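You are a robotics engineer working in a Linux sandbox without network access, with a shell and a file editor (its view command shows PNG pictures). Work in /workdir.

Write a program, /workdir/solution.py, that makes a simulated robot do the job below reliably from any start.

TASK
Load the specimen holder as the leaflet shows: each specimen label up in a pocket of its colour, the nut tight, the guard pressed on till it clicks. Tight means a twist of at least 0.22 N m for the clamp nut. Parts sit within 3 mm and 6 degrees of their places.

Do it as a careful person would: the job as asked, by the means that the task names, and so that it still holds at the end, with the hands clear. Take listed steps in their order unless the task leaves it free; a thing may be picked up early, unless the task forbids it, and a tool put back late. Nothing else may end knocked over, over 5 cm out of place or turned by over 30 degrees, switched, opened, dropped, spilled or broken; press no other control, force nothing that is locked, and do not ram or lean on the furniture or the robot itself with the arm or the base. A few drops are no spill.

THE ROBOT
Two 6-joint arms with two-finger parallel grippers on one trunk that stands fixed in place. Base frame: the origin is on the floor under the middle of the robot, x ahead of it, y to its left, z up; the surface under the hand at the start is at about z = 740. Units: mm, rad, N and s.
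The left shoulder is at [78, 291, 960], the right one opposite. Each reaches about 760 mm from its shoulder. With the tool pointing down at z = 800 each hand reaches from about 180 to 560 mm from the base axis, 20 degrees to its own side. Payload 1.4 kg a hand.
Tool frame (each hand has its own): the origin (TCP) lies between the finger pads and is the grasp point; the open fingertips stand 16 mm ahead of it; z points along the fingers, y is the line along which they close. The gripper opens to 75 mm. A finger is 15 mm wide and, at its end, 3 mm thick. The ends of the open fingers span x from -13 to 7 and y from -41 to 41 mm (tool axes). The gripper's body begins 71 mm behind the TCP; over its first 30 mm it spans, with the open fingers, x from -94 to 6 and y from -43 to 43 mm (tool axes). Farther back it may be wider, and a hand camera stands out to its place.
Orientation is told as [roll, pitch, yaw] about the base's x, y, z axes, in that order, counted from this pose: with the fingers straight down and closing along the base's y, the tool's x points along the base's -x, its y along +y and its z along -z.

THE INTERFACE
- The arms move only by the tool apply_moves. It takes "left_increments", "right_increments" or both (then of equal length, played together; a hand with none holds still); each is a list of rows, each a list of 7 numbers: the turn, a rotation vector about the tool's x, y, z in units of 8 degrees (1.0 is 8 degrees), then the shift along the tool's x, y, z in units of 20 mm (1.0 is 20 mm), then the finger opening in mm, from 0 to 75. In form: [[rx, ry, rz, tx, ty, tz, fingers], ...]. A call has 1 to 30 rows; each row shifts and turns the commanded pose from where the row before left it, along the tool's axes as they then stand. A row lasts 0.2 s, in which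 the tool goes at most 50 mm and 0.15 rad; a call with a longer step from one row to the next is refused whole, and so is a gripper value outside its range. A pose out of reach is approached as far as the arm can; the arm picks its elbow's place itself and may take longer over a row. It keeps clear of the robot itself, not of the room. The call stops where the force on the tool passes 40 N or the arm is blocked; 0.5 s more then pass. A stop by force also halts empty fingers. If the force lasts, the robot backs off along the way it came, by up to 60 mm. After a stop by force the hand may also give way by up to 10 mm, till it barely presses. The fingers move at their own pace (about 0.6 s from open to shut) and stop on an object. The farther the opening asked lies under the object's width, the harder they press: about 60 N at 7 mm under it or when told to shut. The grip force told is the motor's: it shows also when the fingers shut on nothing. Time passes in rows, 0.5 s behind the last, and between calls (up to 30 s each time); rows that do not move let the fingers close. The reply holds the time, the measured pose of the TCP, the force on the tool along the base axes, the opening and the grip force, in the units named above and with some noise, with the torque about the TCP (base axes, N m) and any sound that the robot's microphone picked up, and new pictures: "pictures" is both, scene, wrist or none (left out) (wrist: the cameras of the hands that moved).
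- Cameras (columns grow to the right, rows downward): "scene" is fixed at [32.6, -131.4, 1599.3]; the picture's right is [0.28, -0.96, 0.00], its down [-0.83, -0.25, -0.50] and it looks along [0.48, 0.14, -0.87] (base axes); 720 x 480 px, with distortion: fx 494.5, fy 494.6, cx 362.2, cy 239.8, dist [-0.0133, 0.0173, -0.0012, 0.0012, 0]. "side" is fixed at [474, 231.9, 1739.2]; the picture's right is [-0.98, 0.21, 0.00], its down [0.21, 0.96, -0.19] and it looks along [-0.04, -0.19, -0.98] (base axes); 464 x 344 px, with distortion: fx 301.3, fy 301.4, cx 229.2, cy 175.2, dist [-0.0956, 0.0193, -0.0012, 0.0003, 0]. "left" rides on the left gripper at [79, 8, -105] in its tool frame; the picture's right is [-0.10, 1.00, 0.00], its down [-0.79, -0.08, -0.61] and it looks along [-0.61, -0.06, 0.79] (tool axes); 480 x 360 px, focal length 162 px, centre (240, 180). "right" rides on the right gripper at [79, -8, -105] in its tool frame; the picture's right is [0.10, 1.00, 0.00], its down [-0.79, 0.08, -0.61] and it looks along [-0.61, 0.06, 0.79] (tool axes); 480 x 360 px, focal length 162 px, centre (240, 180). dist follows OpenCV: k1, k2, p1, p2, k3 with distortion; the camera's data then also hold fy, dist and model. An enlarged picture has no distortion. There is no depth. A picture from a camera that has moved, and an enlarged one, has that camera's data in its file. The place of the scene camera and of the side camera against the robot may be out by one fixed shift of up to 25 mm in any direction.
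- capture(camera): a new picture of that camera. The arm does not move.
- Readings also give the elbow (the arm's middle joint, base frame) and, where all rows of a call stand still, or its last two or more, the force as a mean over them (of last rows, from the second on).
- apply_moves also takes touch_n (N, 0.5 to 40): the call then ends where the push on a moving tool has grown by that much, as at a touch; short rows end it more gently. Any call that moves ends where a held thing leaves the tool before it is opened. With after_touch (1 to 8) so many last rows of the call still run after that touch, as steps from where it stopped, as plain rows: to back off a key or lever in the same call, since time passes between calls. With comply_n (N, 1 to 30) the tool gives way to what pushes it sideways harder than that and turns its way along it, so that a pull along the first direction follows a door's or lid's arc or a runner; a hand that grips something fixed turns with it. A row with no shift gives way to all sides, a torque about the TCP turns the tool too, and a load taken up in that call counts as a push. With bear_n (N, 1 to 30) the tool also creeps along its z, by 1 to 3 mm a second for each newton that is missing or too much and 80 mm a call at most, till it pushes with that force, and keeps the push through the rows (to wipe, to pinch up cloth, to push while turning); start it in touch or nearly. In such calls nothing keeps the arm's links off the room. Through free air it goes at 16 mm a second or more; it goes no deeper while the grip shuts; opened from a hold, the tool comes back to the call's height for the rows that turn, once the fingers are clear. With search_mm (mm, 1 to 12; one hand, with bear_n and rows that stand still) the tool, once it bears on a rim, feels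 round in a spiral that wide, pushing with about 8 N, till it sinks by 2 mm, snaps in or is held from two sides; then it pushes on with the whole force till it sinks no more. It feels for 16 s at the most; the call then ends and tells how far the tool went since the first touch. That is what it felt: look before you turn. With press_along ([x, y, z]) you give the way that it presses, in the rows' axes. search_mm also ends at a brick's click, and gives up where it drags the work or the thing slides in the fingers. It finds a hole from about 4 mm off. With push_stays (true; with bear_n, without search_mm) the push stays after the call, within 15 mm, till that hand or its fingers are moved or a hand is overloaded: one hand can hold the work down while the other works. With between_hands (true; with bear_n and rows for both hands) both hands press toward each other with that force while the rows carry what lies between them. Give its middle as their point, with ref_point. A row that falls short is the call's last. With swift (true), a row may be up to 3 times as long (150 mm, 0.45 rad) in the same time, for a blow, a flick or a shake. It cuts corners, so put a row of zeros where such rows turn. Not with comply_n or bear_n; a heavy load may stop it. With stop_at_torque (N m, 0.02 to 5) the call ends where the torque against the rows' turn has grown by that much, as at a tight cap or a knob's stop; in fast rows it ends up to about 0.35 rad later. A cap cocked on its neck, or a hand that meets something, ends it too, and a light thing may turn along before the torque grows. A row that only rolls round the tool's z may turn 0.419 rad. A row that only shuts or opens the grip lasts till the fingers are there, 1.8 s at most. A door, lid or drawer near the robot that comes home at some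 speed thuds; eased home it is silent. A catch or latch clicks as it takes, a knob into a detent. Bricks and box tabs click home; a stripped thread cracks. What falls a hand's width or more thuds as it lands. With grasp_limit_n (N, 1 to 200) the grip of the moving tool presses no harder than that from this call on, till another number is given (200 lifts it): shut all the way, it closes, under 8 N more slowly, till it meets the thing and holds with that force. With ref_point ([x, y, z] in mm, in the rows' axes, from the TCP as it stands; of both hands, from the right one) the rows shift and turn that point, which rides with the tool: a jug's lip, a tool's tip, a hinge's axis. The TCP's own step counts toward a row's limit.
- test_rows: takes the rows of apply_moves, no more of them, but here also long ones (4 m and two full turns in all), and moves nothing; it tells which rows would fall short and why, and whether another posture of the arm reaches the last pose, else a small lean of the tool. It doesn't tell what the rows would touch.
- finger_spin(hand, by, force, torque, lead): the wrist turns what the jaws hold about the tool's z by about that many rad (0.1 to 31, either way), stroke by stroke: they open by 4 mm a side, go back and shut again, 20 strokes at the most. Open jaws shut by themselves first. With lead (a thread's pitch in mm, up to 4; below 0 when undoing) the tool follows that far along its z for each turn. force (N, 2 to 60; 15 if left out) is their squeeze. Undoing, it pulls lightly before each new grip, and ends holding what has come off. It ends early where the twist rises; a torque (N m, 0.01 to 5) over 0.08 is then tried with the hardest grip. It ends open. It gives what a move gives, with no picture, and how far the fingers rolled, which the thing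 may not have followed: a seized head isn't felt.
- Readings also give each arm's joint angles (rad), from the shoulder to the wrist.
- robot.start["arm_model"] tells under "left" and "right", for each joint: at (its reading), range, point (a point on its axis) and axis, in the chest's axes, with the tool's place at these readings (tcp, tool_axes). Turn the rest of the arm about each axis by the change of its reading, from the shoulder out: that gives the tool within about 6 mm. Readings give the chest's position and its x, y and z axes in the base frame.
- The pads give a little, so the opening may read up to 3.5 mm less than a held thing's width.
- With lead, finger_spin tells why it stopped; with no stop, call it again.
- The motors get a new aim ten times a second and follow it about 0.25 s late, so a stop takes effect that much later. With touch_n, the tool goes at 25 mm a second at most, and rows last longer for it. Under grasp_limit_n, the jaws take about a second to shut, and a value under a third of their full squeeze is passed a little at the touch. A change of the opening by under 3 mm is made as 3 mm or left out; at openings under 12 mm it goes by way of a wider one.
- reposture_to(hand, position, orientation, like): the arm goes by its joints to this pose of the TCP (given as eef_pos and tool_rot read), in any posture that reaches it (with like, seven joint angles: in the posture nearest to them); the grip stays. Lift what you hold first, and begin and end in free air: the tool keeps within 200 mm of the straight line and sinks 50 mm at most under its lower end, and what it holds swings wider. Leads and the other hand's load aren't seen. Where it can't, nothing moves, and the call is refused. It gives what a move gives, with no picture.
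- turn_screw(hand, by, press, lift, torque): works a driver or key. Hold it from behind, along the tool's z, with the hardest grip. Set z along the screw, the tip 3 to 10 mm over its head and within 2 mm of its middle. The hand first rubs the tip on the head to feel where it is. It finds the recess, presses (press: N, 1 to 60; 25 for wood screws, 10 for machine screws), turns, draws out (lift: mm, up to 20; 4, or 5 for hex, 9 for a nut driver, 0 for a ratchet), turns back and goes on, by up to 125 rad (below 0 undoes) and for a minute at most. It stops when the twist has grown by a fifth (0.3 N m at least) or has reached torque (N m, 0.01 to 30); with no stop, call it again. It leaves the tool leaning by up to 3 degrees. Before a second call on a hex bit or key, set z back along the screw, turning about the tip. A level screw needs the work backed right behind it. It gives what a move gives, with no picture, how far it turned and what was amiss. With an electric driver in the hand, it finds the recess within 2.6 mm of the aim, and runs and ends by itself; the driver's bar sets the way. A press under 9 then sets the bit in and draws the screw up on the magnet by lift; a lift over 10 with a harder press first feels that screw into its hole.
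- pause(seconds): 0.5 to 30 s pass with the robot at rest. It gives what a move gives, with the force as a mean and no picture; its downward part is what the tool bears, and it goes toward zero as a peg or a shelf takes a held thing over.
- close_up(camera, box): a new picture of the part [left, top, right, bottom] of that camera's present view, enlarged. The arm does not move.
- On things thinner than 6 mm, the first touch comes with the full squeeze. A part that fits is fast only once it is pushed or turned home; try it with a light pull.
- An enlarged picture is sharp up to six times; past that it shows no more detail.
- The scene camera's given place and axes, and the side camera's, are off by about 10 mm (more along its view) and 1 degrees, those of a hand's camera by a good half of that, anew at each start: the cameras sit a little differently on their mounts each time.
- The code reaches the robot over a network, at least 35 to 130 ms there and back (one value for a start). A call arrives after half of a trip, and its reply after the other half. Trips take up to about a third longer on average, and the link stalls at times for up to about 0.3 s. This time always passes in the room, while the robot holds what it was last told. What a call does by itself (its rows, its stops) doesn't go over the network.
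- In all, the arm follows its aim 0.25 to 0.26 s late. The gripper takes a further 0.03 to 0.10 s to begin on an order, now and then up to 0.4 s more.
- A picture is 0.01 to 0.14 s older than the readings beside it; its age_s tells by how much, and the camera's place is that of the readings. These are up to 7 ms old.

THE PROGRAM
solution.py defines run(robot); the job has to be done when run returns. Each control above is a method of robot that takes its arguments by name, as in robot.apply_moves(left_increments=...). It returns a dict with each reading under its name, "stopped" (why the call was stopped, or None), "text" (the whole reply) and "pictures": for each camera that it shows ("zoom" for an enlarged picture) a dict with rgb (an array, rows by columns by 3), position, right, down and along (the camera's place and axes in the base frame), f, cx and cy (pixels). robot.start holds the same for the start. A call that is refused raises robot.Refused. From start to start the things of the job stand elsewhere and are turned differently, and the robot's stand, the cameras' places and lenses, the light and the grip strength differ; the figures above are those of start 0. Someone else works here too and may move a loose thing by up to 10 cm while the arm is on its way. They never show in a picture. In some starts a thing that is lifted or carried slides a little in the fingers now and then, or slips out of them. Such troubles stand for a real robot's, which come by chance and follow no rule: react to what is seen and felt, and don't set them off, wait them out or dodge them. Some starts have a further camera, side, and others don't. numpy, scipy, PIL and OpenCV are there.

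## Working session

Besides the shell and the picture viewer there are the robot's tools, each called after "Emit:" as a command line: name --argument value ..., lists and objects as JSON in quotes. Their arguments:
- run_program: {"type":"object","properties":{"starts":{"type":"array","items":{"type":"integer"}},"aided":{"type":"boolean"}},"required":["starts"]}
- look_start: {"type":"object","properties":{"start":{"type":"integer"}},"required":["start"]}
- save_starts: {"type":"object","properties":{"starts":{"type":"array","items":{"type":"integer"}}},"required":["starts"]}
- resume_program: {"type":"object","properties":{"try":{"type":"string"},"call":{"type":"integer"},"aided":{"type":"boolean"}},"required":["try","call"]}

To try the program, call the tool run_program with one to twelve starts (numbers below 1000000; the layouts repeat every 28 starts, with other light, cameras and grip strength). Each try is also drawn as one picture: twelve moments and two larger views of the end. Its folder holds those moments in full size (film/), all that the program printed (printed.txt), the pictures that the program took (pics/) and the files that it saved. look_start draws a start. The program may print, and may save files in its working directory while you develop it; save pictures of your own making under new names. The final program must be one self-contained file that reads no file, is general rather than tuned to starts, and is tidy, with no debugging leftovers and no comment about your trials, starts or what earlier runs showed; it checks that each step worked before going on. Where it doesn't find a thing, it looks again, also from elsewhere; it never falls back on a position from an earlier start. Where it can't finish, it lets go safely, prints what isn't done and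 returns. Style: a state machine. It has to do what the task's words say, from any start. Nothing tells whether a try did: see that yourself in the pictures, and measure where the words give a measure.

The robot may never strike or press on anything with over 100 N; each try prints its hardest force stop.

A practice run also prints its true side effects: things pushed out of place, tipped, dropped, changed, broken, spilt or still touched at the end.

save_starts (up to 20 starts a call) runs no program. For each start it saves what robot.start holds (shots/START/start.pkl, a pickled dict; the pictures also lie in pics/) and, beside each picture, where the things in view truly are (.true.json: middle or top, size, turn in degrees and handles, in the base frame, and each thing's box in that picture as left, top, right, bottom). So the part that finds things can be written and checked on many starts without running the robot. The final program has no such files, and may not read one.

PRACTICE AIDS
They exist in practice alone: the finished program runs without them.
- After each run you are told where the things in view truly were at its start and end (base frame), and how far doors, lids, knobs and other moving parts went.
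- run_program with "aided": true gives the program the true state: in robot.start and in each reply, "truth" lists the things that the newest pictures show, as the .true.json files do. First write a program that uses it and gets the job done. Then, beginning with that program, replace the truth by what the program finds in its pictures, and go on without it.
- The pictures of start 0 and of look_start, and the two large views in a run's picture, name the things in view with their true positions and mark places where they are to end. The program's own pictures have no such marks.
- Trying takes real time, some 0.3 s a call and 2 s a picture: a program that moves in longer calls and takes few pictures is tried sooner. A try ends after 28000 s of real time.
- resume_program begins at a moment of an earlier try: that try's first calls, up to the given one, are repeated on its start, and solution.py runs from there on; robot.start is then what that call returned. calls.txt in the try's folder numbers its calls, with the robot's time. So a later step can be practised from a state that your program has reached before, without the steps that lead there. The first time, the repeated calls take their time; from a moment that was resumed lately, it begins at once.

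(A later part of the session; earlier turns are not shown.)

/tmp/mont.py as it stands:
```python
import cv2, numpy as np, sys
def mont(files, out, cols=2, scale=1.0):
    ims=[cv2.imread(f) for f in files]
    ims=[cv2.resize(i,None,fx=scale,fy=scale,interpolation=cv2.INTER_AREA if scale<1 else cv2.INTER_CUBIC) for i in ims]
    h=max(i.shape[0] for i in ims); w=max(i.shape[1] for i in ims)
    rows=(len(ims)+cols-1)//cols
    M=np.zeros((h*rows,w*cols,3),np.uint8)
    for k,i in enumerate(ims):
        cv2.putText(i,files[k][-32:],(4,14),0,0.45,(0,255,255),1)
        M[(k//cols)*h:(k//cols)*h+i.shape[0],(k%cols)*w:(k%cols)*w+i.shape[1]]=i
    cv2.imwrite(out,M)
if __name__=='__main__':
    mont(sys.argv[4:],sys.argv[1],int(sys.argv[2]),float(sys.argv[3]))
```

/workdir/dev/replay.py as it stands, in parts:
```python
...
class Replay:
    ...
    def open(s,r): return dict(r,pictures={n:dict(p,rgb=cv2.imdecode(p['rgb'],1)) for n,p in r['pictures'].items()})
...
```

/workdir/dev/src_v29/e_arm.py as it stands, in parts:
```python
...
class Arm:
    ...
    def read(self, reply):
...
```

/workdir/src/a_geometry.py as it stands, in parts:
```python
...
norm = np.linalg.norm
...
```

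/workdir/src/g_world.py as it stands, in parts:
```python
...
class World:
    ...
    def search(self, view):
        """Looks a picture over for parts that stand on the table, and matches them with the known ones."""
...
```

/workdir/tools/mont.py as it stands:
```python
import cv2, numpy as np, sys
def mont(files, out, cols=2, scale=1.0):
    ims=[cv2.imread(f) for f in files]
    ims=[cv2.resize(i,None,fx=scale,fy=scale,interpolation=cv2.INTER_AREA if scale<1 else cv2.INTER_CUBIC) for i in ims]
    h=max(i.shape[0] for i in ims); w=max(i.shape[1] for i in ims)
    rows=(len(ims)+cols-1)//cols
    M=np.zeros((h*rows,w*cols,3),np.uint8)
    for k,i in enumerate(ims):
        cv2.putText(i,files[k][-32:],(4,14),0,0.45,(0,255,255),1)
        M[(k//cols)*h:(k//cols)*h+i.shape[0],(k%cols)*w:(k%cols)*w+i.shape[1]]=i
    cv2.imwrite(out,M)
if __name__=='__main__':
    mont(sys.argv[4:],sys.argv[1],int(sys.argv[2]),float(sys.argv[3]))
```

```bash
cd /workdir; for s in 4 3; do awk '/PICK disc.*final True/{p=1} /seated disc/{print; exit} p' runs/030_start$s/log.txt | cut -c1-150; echo; done
```

```text
PICK disc [585.1 279.7] left grip (26, 22) tilt 30 az 80 cost 6.9 final True t 28
  [16] disc: sup 0.96 n 272 chi 9 moved [ 7.2  6.2 -0.8]
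  [18] disc: sup 0.96 n 256 chi 5 moved [-1.8  0.2 -2.2]
  [19] settle [-2.2  0.7 -6. ] 1.1deg -> [ 0.2  0.5 -4.3] 0.5deg in 1
  [22] settle [2.7 0.2 5.7] 0.5deg -> [-0.7  0.2 -0.3] 0.1deg in 2
  [26] plate: sup 0.79 n 38 chi 1 moved [2.3 0.7 0. ]
  [26] disc(held): sup 0.96 n 221 chi 0 moved [-0.1  0.   0.4]
  [28] plate: sup 0.98 n 50 chi 6 moved [ 0.3 -1.2  1.1]
  [28] disc(held): sup 0.97 n 221 chi 0 moved [-0.  0.  0.]
  [32] settle [1.6 0.9 0.2] 0.1deg -> [-0.8 -0.4 -1. ] 0.9deg in 4
  [33] pressed (): off [ 2.8 -1.   9.3] lean 0.9 F [-0.6  0.8 -2.3]
  [34] pressed (): off [ 1.5 -0.   7.7] lean 0.2 F [ 5.5 -1.3  2.8]
  [35] pressed (): off [1.2 0.1 6.1] lean 0.2 F [ 4.9 -0.6  1.6]
  [36] pressed (): off [-0.5  0.7  5.7] lean 0.1 F [-3.9  2.8 -1.4]
  [37] pressed (): off [ 4.  -1.9 10.9] lean 1.3 F [ 0.4  0.2 -1.5]
  [38] pressed (): off [ 0.5 -5.5  6.1] lean 1.3 F [10.1 -2.4  4. ]
  [39] pressed (): off [ 0.9 -3.7  7.5] lean 0.9 F [-1.8  0.1 -1.8]
  [40] pressed (): off [ 5.5 -4.5  6.7] lean 1.6 F [ 7.8 -2.7  3. ]
  [41] pressed (): off [ 4.3 -2.5  7. ] lean 1.3 F [ 0.2 -0.2  0.2]
  [42] pressed (): off [5.  0.3 6.8] lean 1.0 F [ 9.3 -2.4  4.7]
  [43] pressed (): off [ 3.6 -0.9  6.4] lean 0.9 F [-0.3  1.3  0.9]
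  [44] pressed (): off [ 3.3 -1.   8.2] lean 1.0 F [-0.6  1.  -1.9]
  [45] pressed (): off [ 1.1 -2.   6.3] lean 0.5 F [ 4.4 -0.7  1.6]
  [46] pressed (): off [ 0.6 -3.8  6.4] lean 0.9 F [ 4.  -1.3  0.6]
  [47] pressed (): off [ 1.9 -3.5  7.9] lean 1.2 F [ 2.2 -0.8 -0.6]
  [48] pressed (): off [ 2.2 -0.4  7.7] lean 0.7 F [-1.2  1.1 -0.4]
Trouble: the disc does not go in
== recover [48] t 168
== search [50] t 170
  [52] plate: sup 0.97 n 30 chi 0 moved [ 0.4 -0.2  0.3]
  [52] disc(held): sup 0.96 n 224 chi 46 moved [-0.   0.8  0.5]
  [54] plate: sup 0.95 n 40 chi 1 moved [ 0.4 -0.8  0.3]
  [54] disc(held): sup 0.97 n 223 chi 0 moved [ 0.   0.1 -0.1]
  [57] settle [-1.6 -1.4 -2.2] 0.5deg -> [ 0.2  0.  -2.1] 0.9deg in 3
  [58] pressed (): off [-0.4 -0.   2.3] lean 0.3 F [ 1.7 -1.  -2.3]
  [59] pressed (4.0,): off [-0.6  0.3 -0.9] lean 0.1 F [ 2.4 -1.2  2.8]
  [65] plate: sup 0.95 n 96 chi 4 moved [ 2.2 -0.9 -0.6]
  [65] disc: sup 0.98 n 270 chi 0 moved [ 0.6 -0.1  0.1]
  seated disc [ 0.5 -0.1  0.1] 0.1

PICK disc [699.4  68.7] left grip (26, 22) tilt 55 az 350 cost 33.8 final True t 152
  [60] disc: sup 0.99 n 203 chi 0 moved [ 0.5 -0.1  0.8]
  [62] disc: sup 0.98 n 278 chi 3 moved [-2.1  0.2 -0.6]
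  [62] settle [ 0.5 -1.9  0.6] 0.5deg
  [64] settle [ 0.2 -0.5  2.2] 0.1deg -> [ 0.2 -0.5  1. ] 0.2deg in 1
  [68] plate: sup 0.79 n 70 chi 2 moved [1.8 0.5 0.9]
  [68] disc(held): sup 0.89 n 144 chi 3 moved [-0.9  1.4 -2.4]
  [71] plate: sup 0.70 n 57 chi 16 moved [-1.9 -0.   0.1]
  [71] disc(held): sup 0.90 n 144 chi 0 moved [-0.1  0.1 -0.1]
  [73] settle [-2.6 -2.2  1.3] 0.7deg -> [-0.3 -0.1 -0.1] 0.6deg in 2
  [74] pressed (): off [ 0.6 -0.7  6.9] lean 0.6 F [-1.   0.2 -0.9]
  [75] pressed (): off [ 0.3 -1.4  6. ] lean 0.3 F [ 0.4 -0.6 -1.5]
  [76] pressed (): off [ 0.1 -2.2  6.5] lean 0.4 F [-0.6 -0.5 -1.4]
  [77] pressed (): off [ 0.3 -2.   7.5] lean 0.5 F [-0.1 -0.4 -1.1]
  [78] pressed (): off [ 2.  -1.1  7.5] lean 0.6 F [-0.2 -0.5 -1.1]
  [79] pressed (): off [ 2.9 -0.6  7.6] lean 0.7 F [ 1.   0.2 -0.5]
  [80] pressed (): off [ 2.4 -0.8  6.7] lean 0.7 F [ 0.7 -0.1 -1.5]
  [81] pressed (): off [ 1.6 -1.9  7.9] lean 0.6 F [-6.1  4.1 -1.1]
  [82] pressed (): off [ 0.1 -3.2  5.7] lean 0.4 F [-5.4  2.3 -0.9]
  [83] pressed (): off [-1.  -4.5  5.9] lean 0.5 F [-6.4  2.9 -0.7]
  [84] pressed (): off [-0.1 -3.6  7.9] lean 0.5 F [-2.6  1.  -0.5]
  [85] pressed (): off [ 2.6 -0.3  8.1] lean 0.6 F [ 1.6  0.  -1. ]
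  [86] pressed (): off [ 3.2 -1.2  8.4] lean 0.6 F [-0.8  1.6 -1.4]
  [87] pressed (): off [ 2.2 -1.1  5.7] lean 0.3 F [ 1.   0.5 -1.4]
  [88] pressed (): off [ 1.3 -3.4  6.9] lean 0.6 F [ 0.6 -0.5 -1.6]
  [89] pressed (): off [ 0.9 -4.5  6.8] lean 0.8 F [ 0.4 -1.1 -1.4]
Trouble: the disc does not go in
== recover [89] t 255
== search [91] t 258
  [94] plate: sup 0.88 n 58 chi 1 moved [-0.4 -0.9  1. ]
  [94] disc(held): sup 0.88 n 144 chi 0 moved [-0.  0. -0.]
  [97] plate: sup 0.79 n 53 chi 0 moved [ 0.1 -0.   0.6]
  [97] disc(held): sup 0.88 n 144 chi 0 moved [-0.  0. -0.]
  [101] settle [-2.5  2.3 -1. ] 0.7deg -> [-1.   1.   0.1] 0.4deg in 4
  [102] pressed (): off [-1.   0.2  7.5] lean 0.2 F [-10.8   7.2   0.6]
  [103] pressed (): off [ 0.1 -0.4  7.7] lean 0.3 F [-11.1   6.3   1. ]
  [104] pressed (): off [-1.  -0.7  6. ] lean 0.2 F [-9.   4.9  0.2]
  [105] pressed (): off [0.9 0.3 7.9] lean 0.3 F [-8.2  5.4  0.1]
  [106] pressed (): off [-0.1 -2.8  5.8] lean 0.5 F [-4.1  1.9 -0.9]
  [107] pressed (): off [ 0.1 -3.3  5. ] lean 0.4 F [-2.8  0.5 -1.2]
  [108] pressed (): off [ 0.6 -3.5  6.3] lean 0.5 F [-1.8  0.3 -1.5]
  [109] pressed (): off [ 2.5 -0.7  6.2] lean 0.5 F [-2.6  1.9 -1.1]
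  [110] pressed (): off [ 0.9 -0.5  5.5] lean 0.3 F [ 0.2  0.4 -1.8]
  [111] pressed (): off [-0.2 -3.3  6.2] lean 0.4 F [ 0.3 -0.7 -1.5]
  [112] pressed (): off [ 0.1 -2.8  6.7] lean 0.5 F [-1.2  0.3 -1. ]
  [113] pressed (): off [3.2 0.2 8.3] lean 0.7 F [-6.   4.5  0.1]
  [114] pressed (): off [ 2.6 -1.   5.1] lean 0.7 F [-4.6  3.7 -1.2]
  [115] pressed (): off [2.8 0.  3. ] lean 0.5 F [-2.8  2.1 -1.4]
  [116] pressed (4.0,): off [-0.4  0.1 -0.2] lean 0.1 F [-5.1  5.4  2.1]
  [122] plate: sup 1.00 n 56 chi 3 moved [ 0.4 -1.8  0.7]
  [122] disc: sup 0.97 n 203 chi 0 moved [ 0.4 -0.4  0.3]
  seated disc [-0.  -0.4  0.2] 0.1
```

```bash
cd /workdir; ls runs/030_start4/ck* | head -4; ls runs/030_start3/ck* | head -8; ls runs/030_start0/ck* | head -6; python - <<'E'
import json,glob
f=sorted(glob.glob('/workdir/shots/4/pics/*scene*.true.json'))[0]
print(open(f).read()[:900])
E
sed -n 20,30p runs/030_start4/calls.txt | cut -c1-160; awk '/PICK disc.*final True/{p=1} /seated disc/{print; exit} p' runs/030_start0/log.txt | cut -c1-150
```

```text
runs/030_start4/ck0013.pkl
runs/030_start4/ck0023.pkl
runs/030_start4/ck0050.pkl
runs/030_start4/ck0065.pkl
runs/030_start3/ck0013.pkl
runs/030_start3/ck0037.pkl
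runs/030_start3/ck0044.pkl
runs/030_start3/ck0057.pkl
runs/030_start3/ck0065.pkl
runs/030_start3/ck0091.pkl
runs/030_start3/ck0122.pkl
runs/030_start3/ck0129.pkl
runs/030_start0/ck0013.pkl
runs/030_start0/ck0022.pkl
runs/030_start0/ck0034.pkl
runs/030_start0/ck0040.pkl
runs/030_start0/ck0071.pkl
runs/030_start0/ck0098.pkl
{"time_s": 0.0, "things": [{"name": "loading plate", "centre": [573.0, 34.0, 753.0], "size": [170.0, 170.0, 26.0], "yaw": 88.0, "tilt": 0, "foot_top_z": [740.0, 766.0], "box": [413, 249, 543, 353]}, {"name": "holder disc", "centre": [583.0, 280.0, 774.0], "size": [150.0, 150.0, 68.0], "yaw": -117.0, "tilt": 0, "foot_top_z": [740.0, 808.0], "box": [488, 193, 567, 247]}, {"name": "black specimen", "centre": [330.0, -224.0, 752.0], "size": [30.0, 30.0, 24.0], "yaw": -33.0, "tilt": 0, "foot_top_z": [740.0, 764.0], "box": [268, 340, 288, 364]}, {"name": "green specimen", "centre": [611.0, -113.0, 752.0], "size": [30.0, 30.0, 24.0], "yaw": 87.0, "tilt": 0, "foot_top_z": [740.0, 764.0], "box": [460, 355, 481, 379]}, {"name": "red specimen", "centre": [418.0, -98.0, 752.0], "size": [30.0, 30.0, 24.0], "yaw": 77.0, "tilt": 0, "foot_top_z": [740.0, 764.0], "box": [355, 306, 373, 328]}, {"name": "b
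20 64.9 s apply_moves
21 67.0 s apply_moves
22 69.0 s apply_moves
23 70.0 s apply_moves
24 76.8 s apply_moves
25 82.1 s apply_moves
26 82.2 s close_up
27 84.5 s apply_moves
28 84.6 s close_up
29 86.8 s apply_moves
30 88.9 s apply_moves
PICK disc [655.1 115. ] left grip (26, 22) tilt 35 az 350 cost 6.3 final True t 89
  [36] disc: sup 0.97 n 266 chi 0 moved [ 1.  -0.3  0.5]
  [38] disc: sup 0.99 n 250 chi 0 moved [ 0.2 -0.2 -0.4]
  [38] settle [-0.9  0.2 -2.5] 0.4deg
  [39] settle [-0.8  0.3 -0.8] 0.5deg
  [42] plate: sup 0.88 n 60 chi 1 moved [1.4 1.2 1. ]
  [42] disc(held): sup 0.92 n 213 chi 0 moved [ 0.1 -0.2 -0.5]
  [44] plate: sup 0.94 n 68 chi 6 moved [-0.4 -1.3  1.2]
  [44] disc(held): sup 0.88 n 214 chi 0 moved [ 0.1 -0.1  0.1]
  [47] stopped: stopped in row 7 (left hand): the arm was blocked; the commanded pose is now the measured 
  [49] settle [-1.5 -2.3  2.4] 0.5deg -> [ 2.9 -1.7  4.2] 1.1deg in 5
  [50] pressed (): off [ 5.3 -2.6  9.2] lean 1.0 F [ 3.6 -2.8  1.9]
  [51] pressed (): off [ 9.5 -5.1  7.9] lean 2.0 F [ 6.8 -4.4  3.3]
  [53] pressed (): off [ 9.2 -5.7  8.1] lean 2.0 F [ 1.8 -1.6 -0.4]
  [55] pressed (): off [ 6.5 -4.6  8.2] lean 1.7 F [ 1.5 -1.2 -0.3]
  [57] pressed (): off [ 6.8 -4.8  9.3] lean 1.7 F [ 1.9 -1.5  1.6]
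  [59] pressed (): off [ 5.8 -3.4  8.3] lean 1.3 F [-5.6  3.5  0.9]
  [60] pressed (): off [ 4.  -2.2  8. ] lean 0.8 F [-3.2  2.2 -0.7]
  [61] pressed (): off [ 5.7 -2.3  9. ] lean 1.0 F [ 6.8 -4.4  5. ]
  [62] pressed (): off [ 4.7 -1.5  7.3] lean 0.8 F [ 4.6 -2.8  3.4]
  [63] pressed (): off [ 5.1 -1.3  8.4] lean 0.9 F [ 2.3 -1.3  2.9]
  [64] pressed (): off [ 5.1 -1.6  8.7] lean 0.8 F [ 5.6 -3.3  3.7]
  [65] pressed (): off [ 4.8 -2.2  8.6] lean 0.8 F [ 7.1 -3.5  4.8]
  [66] pressed (): off [ 4.4 -2.1  7.5] lean 1.0 F [ 4.4 -1.9  2.2]
  [67] pressed (): off [ 5.2 -2.4  8. ] lean 1.1 F [ 3.1 -1.2  1.6]
  [68] pressed (): off [ 5.6 -2.9  9.1] lean 0.9 F [ 6.2 -3.4  3.9]
  [69] pressed (): off [ 4.2 -2.2  7.1] lean 0.6 F [ 3.4 -1.9  1.8]
Trouble: the disc does not go in
== recover [69] t 213
== search [71] t 216
  [73] plate: sup 0.91 n 65 chi 3 moved [-0.9 -1.3  0.8]
  [73] disc(held): sup 0.92 n 212 chi 14 moved [ 0.  -0.1  0. ]
  [75] plate: sup 0.97 n 69 chi 0 moved [ 0.5 -0.4  0.7]
  [75] disc(held): sup 0.88 n 212 chi 7 moved [ 0.  -0.1  0. ]
  [79] settle [-3.2  3.8 -1.2] 1.0deg -> [ 1.2 -1.   0.1] 1.2deg in 4
  [80] pressed (): off [ 0.4 -0.5  8.1] lean 0.2 F [ 2.4 -0.8  1.2]
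  [81] pressed (): off [ 2.  -1.1  8.1] lean 0.4 F [ 6.3 -3.6  5.5]
  [82] pressed (): off [ 1.9 -0.6  6.4] lean 0.4 F [ 6.4 -3.8  5.1]
  [83] pressed (): off [2.5 0.2 6.6] lean 0.2 F [ 0.7  0.4 -0.5]
  [84] pressed (): off [3.  2.4 5.6] lean 0.4 F [ 1.   0.6 -0.8]
  [85] pressed (): off [ 6.3 -0.7  8.9] lean 1.2 F [ 5.3 -2.8  3. ]
  [86] pressed (): off [ 3.3 -0.5  6.5] lean 0.8 F [-1.1  1.5  1.9]
  [87] pressed (): off [ 3.9 -4.1  7.4] lean 1.0 F [ 5.  -3.2  2.1]
  [88] pressed (): off [ 3.8 -5.6  4.7] lean 1.1 F [ 6.2 -4.8  2. ]
  [89] pressed (): off [ 3.7 -6.2  4.8] lean 1.2 F [ 1.6 -2.  -1.1]
  [90] pressed (): off [ 3.9 -6.3  4.8] lean 1.4 F [ 2.7 -2.9  0.3]
  [91] pressed (): off [ 4.5 -7.   6.1] lean 1.4 F [ 3.3 -3.3  1.2]
  [92] pressed (): off [ 5.2 -7.5  5.2] lean 1.3 F [ 7.8 -6.2  3.7]
  [94] pressed (): off [ 4.3 -7.   3.8] lean 1.3 F [ 3.5 -2.7  1.1]
  [95] pressed (4.0,): off [ 0.5 -0.9  4.7] lean 0.1 F [-1.7  0.2  4.5]
Trouble: the disc does not go home
== recover [95] t 305
  [97] stopped: stopped in row 8 (left hand): the arm was blocked; the commanded pose is now the measured 
== search [98] t 310
  [100] plate: sup 0.90 n 63 chi 0 moved [ 0.3 -0.   0.8]
  [100] disc(held): sup 0.91 n 217 chi 153 moved [-1.9  1.8  0.1]
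  [102] plate: sup 1.00 n 67 chi 3 moved [ 1.2 -0.5  2.3]
  [102] disc(held): sup 0.85 n 214 chi 0 moved [ 0. -0.  0.]
  [106] settle [-2.3 -0.5 -1.5] 0.6deg -> [ 0.1  0.8 -0.7] 0.8deg in 4
  [107] pressed (): off [-1.7  0.8 -1.3] lean 0.2 F [-4.7  2.4 -2.1]
  [108] pressed (4.0,): off [-0.4  0.1 -1.8] lean 0.2 F [-6.   3.3  1.8]
  [113] plate: sup 1.00 n 83 chi 1 moved [-0.9 -0.3 -0.4]
  [113] disc: sup 0.98 n 266 chi 2 moved [-0.9  0.6  0.7]
  seated disc [-0.   0.7  0.4] 0.0
```

```bash
cd /workdir; for f in runs/*/log.txt; do n=$(grep -c "stopped.*left the tool" $f); if [ $n -gt 0 ]; then echo "$f"; grep -B30 -m3 "^  .*stopped.*left the tool" $f | grep -E "PICK|left the tool" | cut -c1-130; fi; done; ls -d runs/0{1,2,3}* | wc -l; awk '/\[30[0-9]\]/{p=1} /\[333\]/{exit} p' runs/030_start3/log.txt | cut -c1-150
```

```text
runs/019_start1/log.txt
PICK nut [324.4 488.5] left grip (41, 2.5) tilt 10 az 40 cost 0.4 final True t 463
  [237] stopped: stopped in row 6 (left hand): the held thing left the tool; the commanded pose is now the measured one
  [383] stopped: stopped in row 23 (left hand): the held thing left the tool; the commanded pose is now the measured one
runs/024_start2/log.txt
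PICK pressure plate [392.9 272.2] left grip (40, 8) tilt 15 az 10 cost 1.0 final True t 316
PICK nut [299.1  14.2] left grip (41, 2.5) tilt 15 az 310 cost 0.9 final True t 370
  [196] stopped: stopped in row 8 (left hand): the held thing left the tool; the commanded pose is now the measured one
runs/026_start3/log.txt
PICK drag [794.6 128.9] left 9 poses tilt 60
PICK drag [771.4 130.5] left 9 poses tilt 52
PICK disc [717.8 113.3] left grip (8, 53) tilt 63 az 10 cost 67.7 final False t 220
  [84] stopped: stopped in row 9 (left hand): the held thing left the tool; the commanded pose is now the 
runs/030_start3/log.txt
PICK pressure plate [573.1 153.1] left grip (40, 8) tilt 20 az 0 cost 11.3 final False t 672
PICK pressure plate [324.   42.3] right grip (40, 8) tilt 30 az 60 cost 3.3 final True t 711
  [311] stopped: stopped in row 15 (right hand): the held thing left the tool; the commanded pose is now th
39
  [306] pressure plate: sup 0.95 n 117 chi 2 moved [3.1 1.  1.7]
  [308] pressure plate: sup 0.76 n 115 chi 1 moved [-0.2 -0.1  0. ]
  [308] settle [1.2 0.8 0.9] 0.3deg
  [309] settle [0.7 0.1 0.5] 0.2deg
  [311] stopped: stopped in row 15 (right hand): the held thing left the tool; the commanded pose is now th
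Trouble: the right arm was stopped: stopped in row 15 (right hand): the held thing left the tool; the commanded pose is now the measured one
== recover [312] t 732
== search [315] t 737
== search [317] t 739
== search [320] t 745
PICK pressure plate [423.5   8.5] right grip (40, 8) tilt 30 az 50 cost 3.3 final True t 745
  [322] pressure plate: sup 0.38 n 117 NOT FOUND
Trouble: the pressure plate is not where it was
== recover [322] t 754
== search [324] t 758
== search [326] t 760
== search [329] t 765
PICK pressure plate [422.5   8. ] right grip (40, 8) tilt 30 az 100 cost 4.8 final True t 765
  [332] pressure plate: sup 0.26 n 117 NOT FOUND
Trouble: the pressure plate is not where it was
== recover [332] t 778
== search [334] t 781
== search [336] t 783
== search [340] t 792
PICK pressure plate [423.5   8.6] right grip (40, 8) tilt 35 az 30 cost 8.1 final True t 792
  [342] pressure plate: sup 0.32 n 114 NOT FOUND
Trouble: the pressure plate is not where it was
== recover [342] t 802
== search [344] t 805
== search [346] t 807
== search [349] t 813
PICK pressure plate [422.9   8. ] right grip (40, 8) tilt 35 az 100 cost 10.8 final True t 813
  [352] pressure plate: sup 0.28 n 117 NOT FOUND
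Trouble: the pressure plate is not where it was
== recover [352] t 824
== search [354] t 827
== search [356] t 829
== search [360] t 839
PICK pressure plate [422.8   8.2] right grip (40, 8) tilt 25 az 40 cost 13.2 final True t 839
  [362] pressure plate: sup 0.39 n 116 NOT FOUND
Trouble: the pressure plate is not where it was
== recover [362] t 851
== search [364] t 854
== search [366] t 856
== search [369] t 862
== search [371] t 870
== search [374] t 878
== search [381] t 884
PICK pressure plate [422.1   7.8] left grip (40, 8) tilt 10 az 270 cost 14.3 final False t 884
  [383] pressure plate: sup 0.37 n 112 NOT FOUND
Trouble: the pressure plate is not where it was
== recover [383] t 904
== search [385] t 907
== search [387] t 909
== search [390] t 917
PICK pressure plate [422.1   5.7] right grip (40, 8) tilt 5 az 80 cost 14.7 final False t 917
  [392] pressure plate: sup 0.33 n 113 NOT FOUND
Trouble: the pressure plate is not where it was
== recover [392] t 929
== finish [394] t 932
Not done: pressure plate, nut, guard, tightening the nut
```

```bash
cd /workdir; cat src/f_spot.py; cat src/c_vision.py | sed -n 95,240p
```

```text
# ----------------------------------------------------------------------------
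# Finding parts anywhere in a picture
# ----------------------------------------------------------------------------

TABLE = 740.0
ARM_FOOT = np.array([60.0, 300.0])
GRID = 2.5
GROUND = np.stack(np.meshgrid(np.arange(100, 950, GRID), np.arange(-650, 780, GRID), indexing="ij"), -1)


def stands_out(fit, name):
    """Whether a dark part is evenly dark within its outline and has bright table all round it."""
    kind, view = KINDS[name], fit.view
    body, around = np.zeros((2, view.height, view.width), np.uint8)
    hull = carry(fit.T, np.vstack([circle(kind.radius - 1, z) for z in (1, kind.height - 2)]))
    size = view.f[0] * kind.radius / fit.T[2, 3]
    view.cover(hull, around, 3.5 + 0.4 * size)
    around &= 1 - view.cover(hull, body.copy(), 2 + 0.15 * size)
    inside, outside = (view.maps[..., LUM][(m > 0) & (view.hidden == 0)] for m in (view.cover(hull, body), around))
    return min(len(inside), len(outside)) > 10 and np.percentile(outside, 20) > 1.35 * np.median(inside)


def looks_right(name, fit):
    """Whether a fitted outline has enough edges under it and the colours of such a part."""
    if fit.support < {"disc": 0.5, "nut": 0.5, "black": 0.8, "guard": 0.8}.get(name, 0.62):
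        return False
    if name in TINT:
        label, top = fit.colour(circle(5.5, 24)), fit.colour(circle(11.5, 24))
        tinted = {"red": top[RED] > 0.12, "green": top[GREEN] > 0.06 and top[RED] < 0,
                  "black": abs(top[RED]) < 0.05 and top[GREEN] < 0.06}[name]
        return tinted and label[LUM] > 1.15 * top[LUM] + 0.1 and label[LUM] > 0.5
    if name == "guard":
        middle, rim = fit.colour(circle(4, 21)), fit.colour(circle(10, 19))
        return rim[LUM] < 0.7 and middle[LUM] < min(0.7, 1.7 * rim[LUM] + 0.1) and np.abs(middle[1:]).max() < 0.06
    if name == "nut":
        top = fit.colour(circle(13, 14))
        return top[GOLD] > max(0.15, top[RED])
    if name == "plate":
        top = fit.colour(np.array([[x, y, PLATE_TOP] for x in (-74, -64, 64, 74) for y in (-74, -64, 64, 74)]))
        return top[LUM] < 0.75 and top[GOLD] < -0.03 and top[GOLD] < -0.8 * top[GREEN]
    if name == "disc":
        rings = {c: fit.colour(np.vstack([circle(18.7, DISC_TOP, p) for k, p in POCKETS if k == c])) for c in TINT}
        return not rings["red"][RED] < rings["green"][RED] + 0.06
    top = fit.colour(circle(40, 6))
    return top[LUM] > 0.3 and np.abs(top[1:]).max() < 0.1


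def blobs(view):
    """Names and places of coloured or dark patches that have about the size of a small part."""
    level, red, green, gold = np.moveaxis(view.smooth, 2, 0)
    around = cv2.morphologyEx(level.copy(), cv2.MORPH_CLOSE, np.ones((int(0.15 * view.f[0]) | 1,) * 2, np.uint8))
    masks = [(["red"], (red > 0.1) & (red > gold)), (["nut"], (gold > 0.13) & (gold > red)),
             (["green"], green > 0.06), (["green"], green > 0.15),
             (["black", "guard"], level < 0.75 * around), (["black", "guard"], level < 0.5 * around)]
    for names, mask in masks:
        mask = cv2.morphologyEx((mask & (view.hidden == 0)).astype(np.uint8), cv2.MORPH_OPEN, np.ones((2, 2), np.uint8))
        for contour in cv2.findContours(mask, cv2.RETR_LIST, cv2.CHAIN_APPROX_SIMPLE)[0]:
            moments = cv2.moments(cv2.convexHull(contour))
            if moments["m00"] < 12 or cv2.contourArea(contour, True) > 0:
                continue
            pixel = np.array([moments["m10"], moments["m01"]]) / moments["m00"]
            for name in names:
                kind = KINDS[name]
                place = view.at_height(pixel, TABLE + kind.height / 2)[:2]
                hull = np.vstack([circle(kind.radius, TABLE + z, place) for z in (0, kind.height)])
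                area = cv2.contourArea(cv2.convexHull(view.project(hull).astype(np.float32)))
                if 0.4 * area < moments["m00"] < 2.0 * area:
                    yield name, place, 0.0


def peaks(score, floor, number):
    score = score.copy()
    for _ in range(number):
        i, j = np.unravel_index(score.argmax(), score.shape)
        if score[i, j] < floor:
            return
        yield i, j
        score[max(i - 12, 0):i + 13, max(j - 12, 0):j + 13] = 0


def outlines(view):
    """Names, places and yaws at which the table, seen from above, shows the rim of a large part."""
    points = carry(inv(view.T), np.dstack([GROUND, np.full(GROUND.shape[:2], TABLE + 10)]))
    pixels = view.image(points)
    shown = cv2.erode((view.shows(pixels) & (points[..., 2] > 30)).astype(np.uint8), np.ones((3, 3), np.uint8))
    level = cv2.GaussianBlur(sample(view.smooth[..., LUM].copy(), pixels), (0, 0), 0.8)
    slope = (cv2.Sobel(level, cv2.CV_32F, 0, 1) + 1j * cv2.Sobel(level, cv2.CV_32F, 1, 0)) / 8 * shown
    way = slope / (np.abs(slope) + 1e-6)

    def correlate(field, places, ways):
        kernel = np.zeros((105, 105), np.complex64)
        np.add.at(kernel, tuple(np.rint([places.real / GRID + 52, places.imag / GRID + 52]).astype(int)), ways / len(ways))
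        return sum(cv2.filter2D(part(field).astype(np.float32), -1, cv2.GaussianBlur(part(kernel), (0, 0), 0.8),
                                borderType=cv2.BORDER_CONSTANT) for part in (np.real, np.imag))

    ring = np.exp(2j * np.pi * np.arange(180) / 180)
    for name in ("disc", "pressure plate"):
        score = correlate(way ** 2 * np.tanh(np.abs(slope) / 0.008), KINDS[name].radius * ring, ring ** 2)
        for i, j in peaks(score, 0.2, 4):
            yield name, GROUND[i, j], 0.0
    normals = np.repeat(1j ** np.arange(4), 60)
    square = normals * (PLATE_HALF + 1j * np.tile(np.linspace(-80, 80, 60), 4))
    yaws = rad(np.arange(0, 90, 6))
    field = way * np.tanh(np.abs(slope) / 0.03)
    scores = np.array([correlate(field, square * np.exp(1j * yaw), normals * np.exp(1j * yaw)) for yaw in yaws])
    for i, j in peaks(scores.max(0), 0.25, 3):
        yield "plate", GROUND[i, j], yaws[scores[:, i, j].argmax()]


def spot(view, tilt):
    """The parts that stand on the table in a picture whose tilt is known that well: (name, fit), best first."""
    found = []
    for name, place, yaw in [*blobs(view), *outlines(view)]:
        T = inv(view.T) @ standing(*place, TABLE, yaw)
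        distance, kind = norm(T[:3, 3]), KINDS[name]
        size = view.f[0] * kind.radius / distance
        if norm(np.abs(place) - ARM_FOOT) > 800 or view.T[2, 3] - TABLE < 0.3 * distance or size < 3.5:
            continue
        fit = Fit(view, kind.shape, T)
        rise = 2 + tilt * norm(view.T[:2, 3] - place)
        doubt = np.diag([tilt, tilt, 0.1, 12, 12, rise]) ** 2
        if name == "disc":
            fit.spin(rad(np.arange(0, 180, 7.5))).slide(0.1 * size)
        elif name != "plate":
            fit.slide(0.1 * size + 3)
        fit.refine(doubt, (0.06 * size + 3, 3, 2))
        if fit.share > 0.55 and looks_right(name, fit) and (name not in ("black", "guard") or stands_out(fit, name)):
            found.append((name, fit))
    kept = []
    for name, fit in sorted(found, key=lambda f: (-KINDS[f[0]].radius, -f[1].support)):
        if all(norm((inv(other.T) @ fit.T)[:2, 3]) > max(KINDS[big].radius, 20) for big, other in kept):
            kept.append((name, fit))
    return kept


        columns = [np.broadcast_to(c, (len(points), 3)) for c in (points, tangent, outward)]
        self.rows.append(np.hstack(columns + [np.tile([channel, sign], (len(points), 1))]))

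    def ring(self, radius, z, channel, sign, centre=(0.0, 0.0), count=40, side=None):
        """A level circle; side keeps its "near" or its "far" arc alone."""
        outward = circle(1.0, 0.0, count=count)
        points = circle(radius, z, centre, count)
        facing = (outward * (self.eye - points)).sum(1) / norm(self.eye - points, axis=1)
        keep = {None: np.ones(count, bool), "near": facing > 0.05, "far": facing < -0.05}[side]
        self.add(points[keep], np.cross(UP, outward[keep]), outward[keep], channel, sign)

    def line(self, a, b, outward, channel, sign, count=8):
        a, b = np.asarray(a, float), np.asarray(b, float)
        self.add(a + np.outer((np.arange(count) + 0.5) / count, b - a), unit(b - a), outward, channel, sign)

    def flanks(self, radius, low, high, channel, sign, centre=(0.0, 0.0), count=6):
        """The two straight edges of an upright cylinder's silhouette."""
        to_eye = self.eye[:2] - centre
        if norm(to_eye) > 1.5 * radius:
            for way in (-1, 1):
                a = heading(to_eye) + way * np.arccos(radius / norm(to_eye))
                outward = np.array([np.cos(a), np.sin(a), 0.0])
                foot = np.append(centre, 0.0) + radius * outward
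                self.line(foot + low * UP, foot + high * UP, outward, channel, sign, count)

    def solid(self, radius, low, high, centre=(0.0, 0.0)):
        """An upright cylinder that hides the edges behind it."""
        self.solids.append((np.asarray(centre, float), radius - 0.3, low + 0.3, high - 0.3))

    def visible(self):
        rows = np.vstack(self.rows)
        points, seen = rows[:, :3], np.ones(len(rows), bool)
        ray = self.eye - points
        rise = np.where(np.abs(ray[:, 2]) < 1e-6, 1e-6, ray[:, 2])
        for centre, radius, low, high in self.solids:
            t = np.sort([(low - points[:, 2]) / rise, (high - points[:, 2]) / rise], 0).clip(0, 1)
            offset = points[:, :2] - centre
            nearest = np.clip(-(offset * ray[:, :2]).sum(1) / ((ray[:, :2] ** 2).sum(1) + 1e-9), t[0], t[1])
            seen &= (t[1] <= t[0]) | (norm(offset + nearest[:, None] * ray[:, :2], axis=1) > radius)
        return rows[seen]


class Fit:
    """Fits a body's outline to a picture. T is the body's pose in the camera's frame."""

    STEP = 0.006

    def __init__(self, view, shape, T):
        self.view, self.shape, self.T = view, shape, T.copy()
        self.support, self.share, self.count, self.info = 0.0, 0.0, 0, np.zeros((6, 6))

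    def lay_out(self):
        outline = Outline(inv(self.T)[:3, 3])
        self.shape(outline)
        rows = outline.visible()
        here, along, out = (self.view.image(carry(self.T, rows[:, :3] + 0.05 * d))
                            for d in (0, rows[:, 3:6], rows[:, 6:9]))
        normal = (along - here)[:, ::-1] * [1, -1]
        normal /= norm(normal, axis=1)[:, None] + 1e-12
        normal *= np.where((normal * (out - here)).sum(1) < 0, -1, 1)[:, None]
        return rows, here, normal

    def slope(self, rows, pixels, normal):
        """Steepness, with the expected sign, at pixels (samples x places x 2)."""
        pick = np.arange(len(rows)), slice(None), rows[:, 9].astype(int)
        g = sample(self.view.gx, pixels)[pick] * normal[:, :1] + sample(self.view.gy, pixels)[pick] * normal[:, 1:]
        return np.where(rows[:, 10:] == 0, 0.6 * np.abs(g), g * rows[:, 10:]) * self.view.shows(pixels)

    def slide(self, reach):
        """Moves the body across the line of sight, by up to reach pixels, to its best match."""
        rows, pixels, normal = self.lay_out()
        keep = slice(None, None, 1 + len(rows) // 160)
        steps = np.arange(-reach, reach + 0.1, max(1.0, min(2.0, reach / 20), reach / 60))
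        shifts = np.stack(np.meshgrid(steps, steps), -1).reshape(-1, 2)
        g = self.slope(rows[keep], pixels[keep, None] + shifts, normal[keep])
        score = np.tanh(g.clip(0) / 0.025).mean(0).reshape(len(steps), -1)
        best = shifts[np.argmax(cv2.GaussianBlur(score, (0, 0), 0.8))]
        middle = carry(self.T, rows[:, :3].mean(0))
        aim = self.view.bearing(self.view.image(middle) + best)
        self.T = pose(rotm(swing(unit(middle), aim))) @ self.T
        return self

    def match(self):
        """How well the outline lies on edges where it stands, from 0 to 1."""
        rows, pixels, normal = self.lay_out()
        return np.tanh(self.slope(rows, pixels[:, None], normal).clip(0) / 0.025).mean()

    def spin(self, yaws):
        """Turns the body about its z to the best match among these yaws."""
        poses = [self.T @ standing(0, 0, 0, yaw) for yaw in yaws]
        self.T = max(poses, key=lambda T: Fit(self.view, self.shape, T).match())
        return self

    def colour(self, points):
        """The median of each channel at those of the body's points that are in view."""
        pixels = self.view.image(carry(self.T, points))
        pixels = pixels[self.view.shows(pixels)]
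        return np.median(sample(self.view.maps, pixels[None])[0], 0) if len(pixels) else np.full(4, np.nan)

    def candidates(self, rows, pixels, normal, reach):
        """The three steepest edges along each sample's normal: offsets and strengths."""
        offsets = np.arange(-reach - 1, reach + 1.1, 0.5)
        tangent = normal[:, ::-1] * [1, -1]
        g = np.mean([self.slope(rows, (pixels + s * tangent)[:, None] + offsets[:, None] * normal[:, None], normal)
                     for s in (-1.5, 0, 1.5)], 0)
        a, b, c = g[:, :-2], g[:, 1:-1], g[:, 2:]
        peaks = np.where((b > a) & (b >= c) & (b > self.STEP), b, 0.0)
        places = offsets[1:-1] + 0.25 * (a - c) / np.minimum(a - 2 * b + c, -1e-9)
        top = np.argsort(-peaks, 1)[:, :3]
        return np.take_along_axis(places, top, 1), np.take_along_axis(peaks, top, 1)

    def refine(self, doubt, reaches=(10, 5, 3), prior=None):
        """Robust least squares. doubt is the covariance of the turn and shift from the prior, in the body's axes."""
        prior = self.T.copy() if prior is None else prior
        stiffness = np.linalg.inv(doubt)
        for reach in reaches:
            rows, pixels, normal = self.lay_out()
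            shown = self.view.shows(pixels)
            rows, pixels, normal = rows[shown], pixels[shown], normal[shown]
            self.count, self.share = len(rows), shown.sum() / max(len(shown), 1)
            if self.count < 10:
                self.support = 0.0
                return self
            places, strength = self.candidates(rows, pixels, normal, reach)
            trust = np.tanh(strength / 0.02) * np.sqrt(strength / (strength[:, :1] + 1e-9))

            def offset(T):
                return ((self.view.image(carry(T, rows[:, :3])) - pixels) * normal).sum(1)

            J = np.stack([offset(self.T @ pose(rotm(d[:3]), d[3:])) / 1e-4 for d in 1e-4 * np.eye(6)], 1)
            for scale in np.geomspace(0.6 * reach, max(0.6, 0.15 * reach), 5):
                now = offset(self.T)
                miss = places - now[:, None]
                weights = trust / (1 + (miss / scale) ** 2) ** 2
                best = np.arange(len(rows)), weights.argmax(1)
                miss, weight = miss[best], weights[best] / (scale ** 2 + 0.5)
                self.info, pull = J.T @ (J * weight[:, None]), J.T @ (weight * miss)
                step = np.linalg.solve(self.info + stiffness, pull - stiffness @ twist(inv(prior) @ self.T))
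                self.T, self.pull = self.T @ pose(rotm(step[:3]), step[3:]), pull - self.info @ step
            tolerance = max(1.3, 0.28 * self.view.f[0] / norm(self.T[:3, 3]))
            self.rows, self.found = rows, (np.abs(miss) < tolerance) & (strength[best] > 0)
            self.miss, self.edges = miss, pixels + places[best][:, None] * normal
            self.support = float(self.found.mean())
        return self
```

```bash
cd /workdir; ls runs/030_start3/o3[0-4]*; python tools/mont.py /tmp/m.png 3 0.75 runs/030_start3/o308.jpg runs/030_start3/o315.jpg runs/030_start3/o317.jpg runs/030_start3/o320.jpg runs/030_start3/o322.jpg runs/030_start3/o332.jpg
```

```text
runs/030_start3/o306.jpg
runs/030_start3/o308.jpg
runs/030_start3/o317.jpg
runs/030_start3/o319.jpg
runs/030_start3/o320.jpg
runs/030_start3/o322.jpg
runs/030_start3/o326.jpg
runs/030_start3/o328.jpg
runs/030_start3/o329.jpg
runs/030_start3/o332.jpg
runs/030_start3/o336.jpg
runs/030_start3/o339.jpg
runs/030_start3/o340.jpg
runs/030_start3/o342.jpg
runs/030_start3/o346.jpg
runs/030_start3/o348.jpg
runs/030_start3/o349.jpg[ WARN:0@0.022] global loadsave.cpp:275 findDecoder imread_('runs/030_start3/o315.jpg'): can't open/read file: check file path/integrity
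Traceback (most recent call last):
  File "/workdir/tools/mont.py", line 13, in <module>
    mont(sys.argv[4:],sys.argv[1],int(sys.argv[2]),float(sys.argv[3]))
    ~~~~^^^^^^^^^^^^^^^^^^^^^^^^^^^^^^^^^^^^^^^^^^^^^^^^^^^^^^^^^^^^^^
  File "/workdir/tools/mont.py", line 4, in mont
    ims=[cv2.resize(i,None,fx=scale,fy=scale,interpolation=cv2.INTER_AREA if scale<1 else cv2.INTER_CUBIC) for i in ims]
         ~~~~~~~~~~^^^^^^^^^^^^^^^^^^^^^^^^^^^^^^^^^^^^^^^^^^^^^^^^^^^^^^^^^^^^^^^^^^^^^^^^^^^^^^^^^^^^^^^
cv2.error: OpenCV(4.12.0) /io/opencv/modules/imgproc/src/resize.cpp:4208: error: (-215:Assertion failed) !ssize.empty() in function 'resize'
```

View /tmp/m.png

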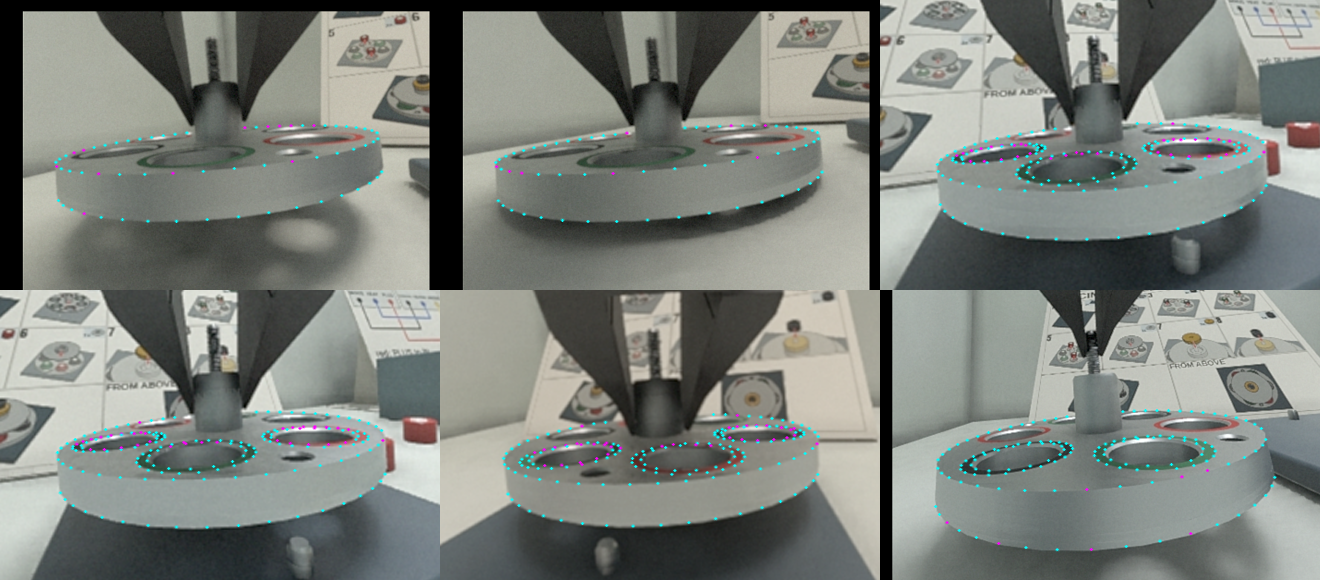

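```bash
cd /workdir; python tools/mont.py /tmp/m.png 3 0.62 runs/030_start3/o308.jpg runs/030_start3/o317.jpg runs/030_start3/o319.jpg runs/030_start3/o320.jpg runs/030_start3/o322.jpg runs/030_start3/o332.jpg && echo ok
```

```text
ok
```

View /tmp/m.png

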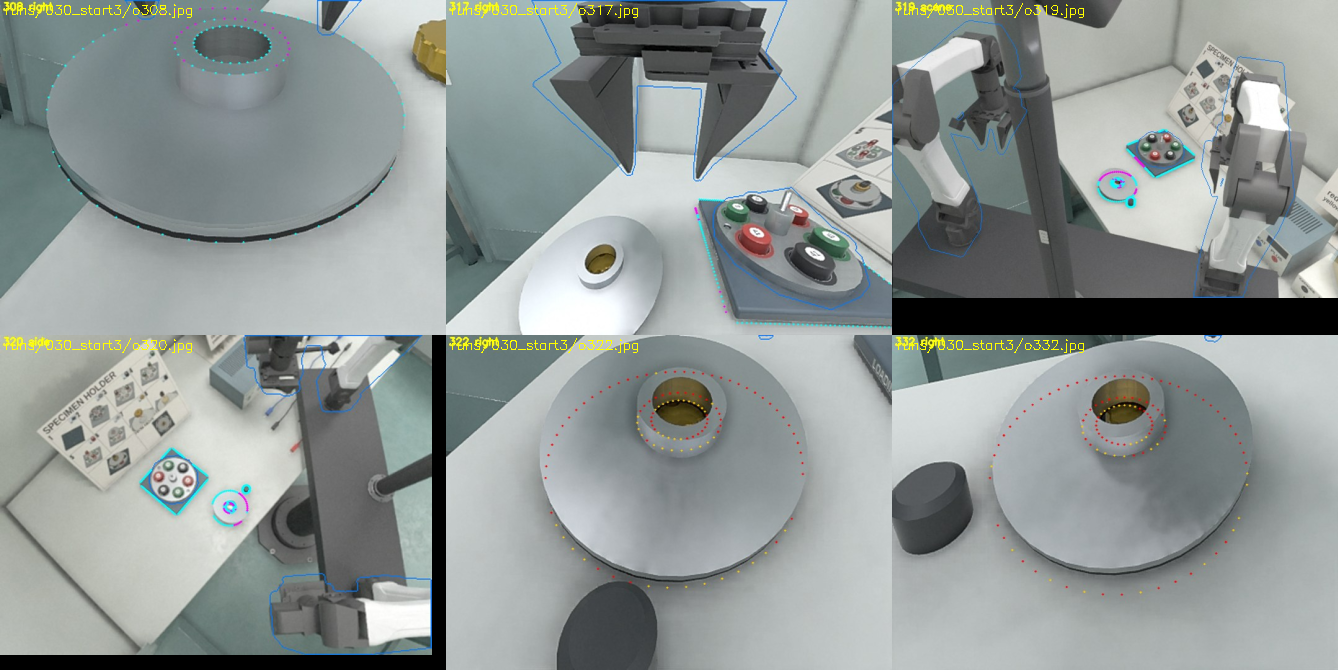

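```bash
cd /workdir; python - <<'E'
import glob,re,numpy as np
for f in sorted(glob.glob('runs/0[1-3]*/log.txt')):
    out=[];n=0
    for l in open(f):
        m=re.search(r'\[(\d+)\] (.*)\(held\): sup (\S+) n \d+ chi (\d+) moved \[(.*)\]',l)
        if m:
            n+=1
            d=np.array(m[5].split(),float)
            if np.linalg.norm(d)>2.5 or int(m[4])>25: out.append(f"{m[1]}:{m[2][:5]} chi{m[4]} {d}")
    if n>8: print(f.split('/')[1],n,'; '.join(out))
E
grep -n "left the tool" -A14 runs/019_start1/log.txt | cut -c1-120 | grep -E "PICK|stopped|moved" | head -14
```

```text
017_start1 21 
018_start1 13 
019_start1 13 
020_start1 9 
024_start2 20 
024_start6 16 
027_start0 19 
027_start3 20 
027_start6 20 
029_start16 27 102:black chi41 [-4.8  5.7 -0.4]; 126:black chi56 [-1.2 -1.   3. ]
029_start18 20 85:black chi3 [1.8 0.3 2. ]; 424:guard chi6 [ 2.5 -1.9  2.7]
029_start4 14 
030_start0 27 100:disc chi153 [-1.9  1.8  0.1]
030_start17 24 
030_start3 23 68:disc chi3 [-0.9  1.4 -2.4]
030_start4 24 52:disc chi46 [-0.   0.8  0.5]
61:  [237] stopped: stopped in row 6 (left hand): the held thing left the tool; the commanded pose is now the measured o
62:Trouble: the left arm was stopped: stopped in row 6 (left hand): the held thing left the tool; the commanded pose is 
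67-PICK nut [333.6 483.7] left grip (41, 2.5) tilt 10 az 20 cost 0.5 final True t 486
68-  [247] nut: sup 0.96 n 81 chi 2 moved [ 0.7 -0.8 -0.4]
69-  [249] nut: sup 0.89 n 84 chi 2 moved [-0.4  0.  -0.8]
73-  [253] plate: sup 1.00 n 89 chi 0 moved [ 0.1 -0.3 -0.1]
74-  [253] disc: sup 0.97 n 73 chi 0 moved [ 0.1 -0.1  0.1]
75-  [253] pressure plate: sup 0.93 n 90 chi 0 moved [ 0.  -0.   0.1]
76-  [253] nut(held): sup 0.94 n 68 chi 0 moved [ 0.1  0.1 -0.4]
141:  [383] stopped: stopped in row 23 (left hand): the held thing left the tool; the commanded pose is now the measured
143-  [387] pressure plate: sup 0.83 n 66 chi 6 moved [-0.5  2.4  0.3]
144-  [387] nut: sup 0.92 n 77 chi 17 moved [-1.  -0.3 -3.7]
146-PICK guard [517.5 563.7] left grip (24, 6) tilt 15 az 30 cost 0.9 final True t 869
147-  [389] guard: sup 0.94 n 49 chi 1 moved [ 0.6 -1.6 -0.2]
```

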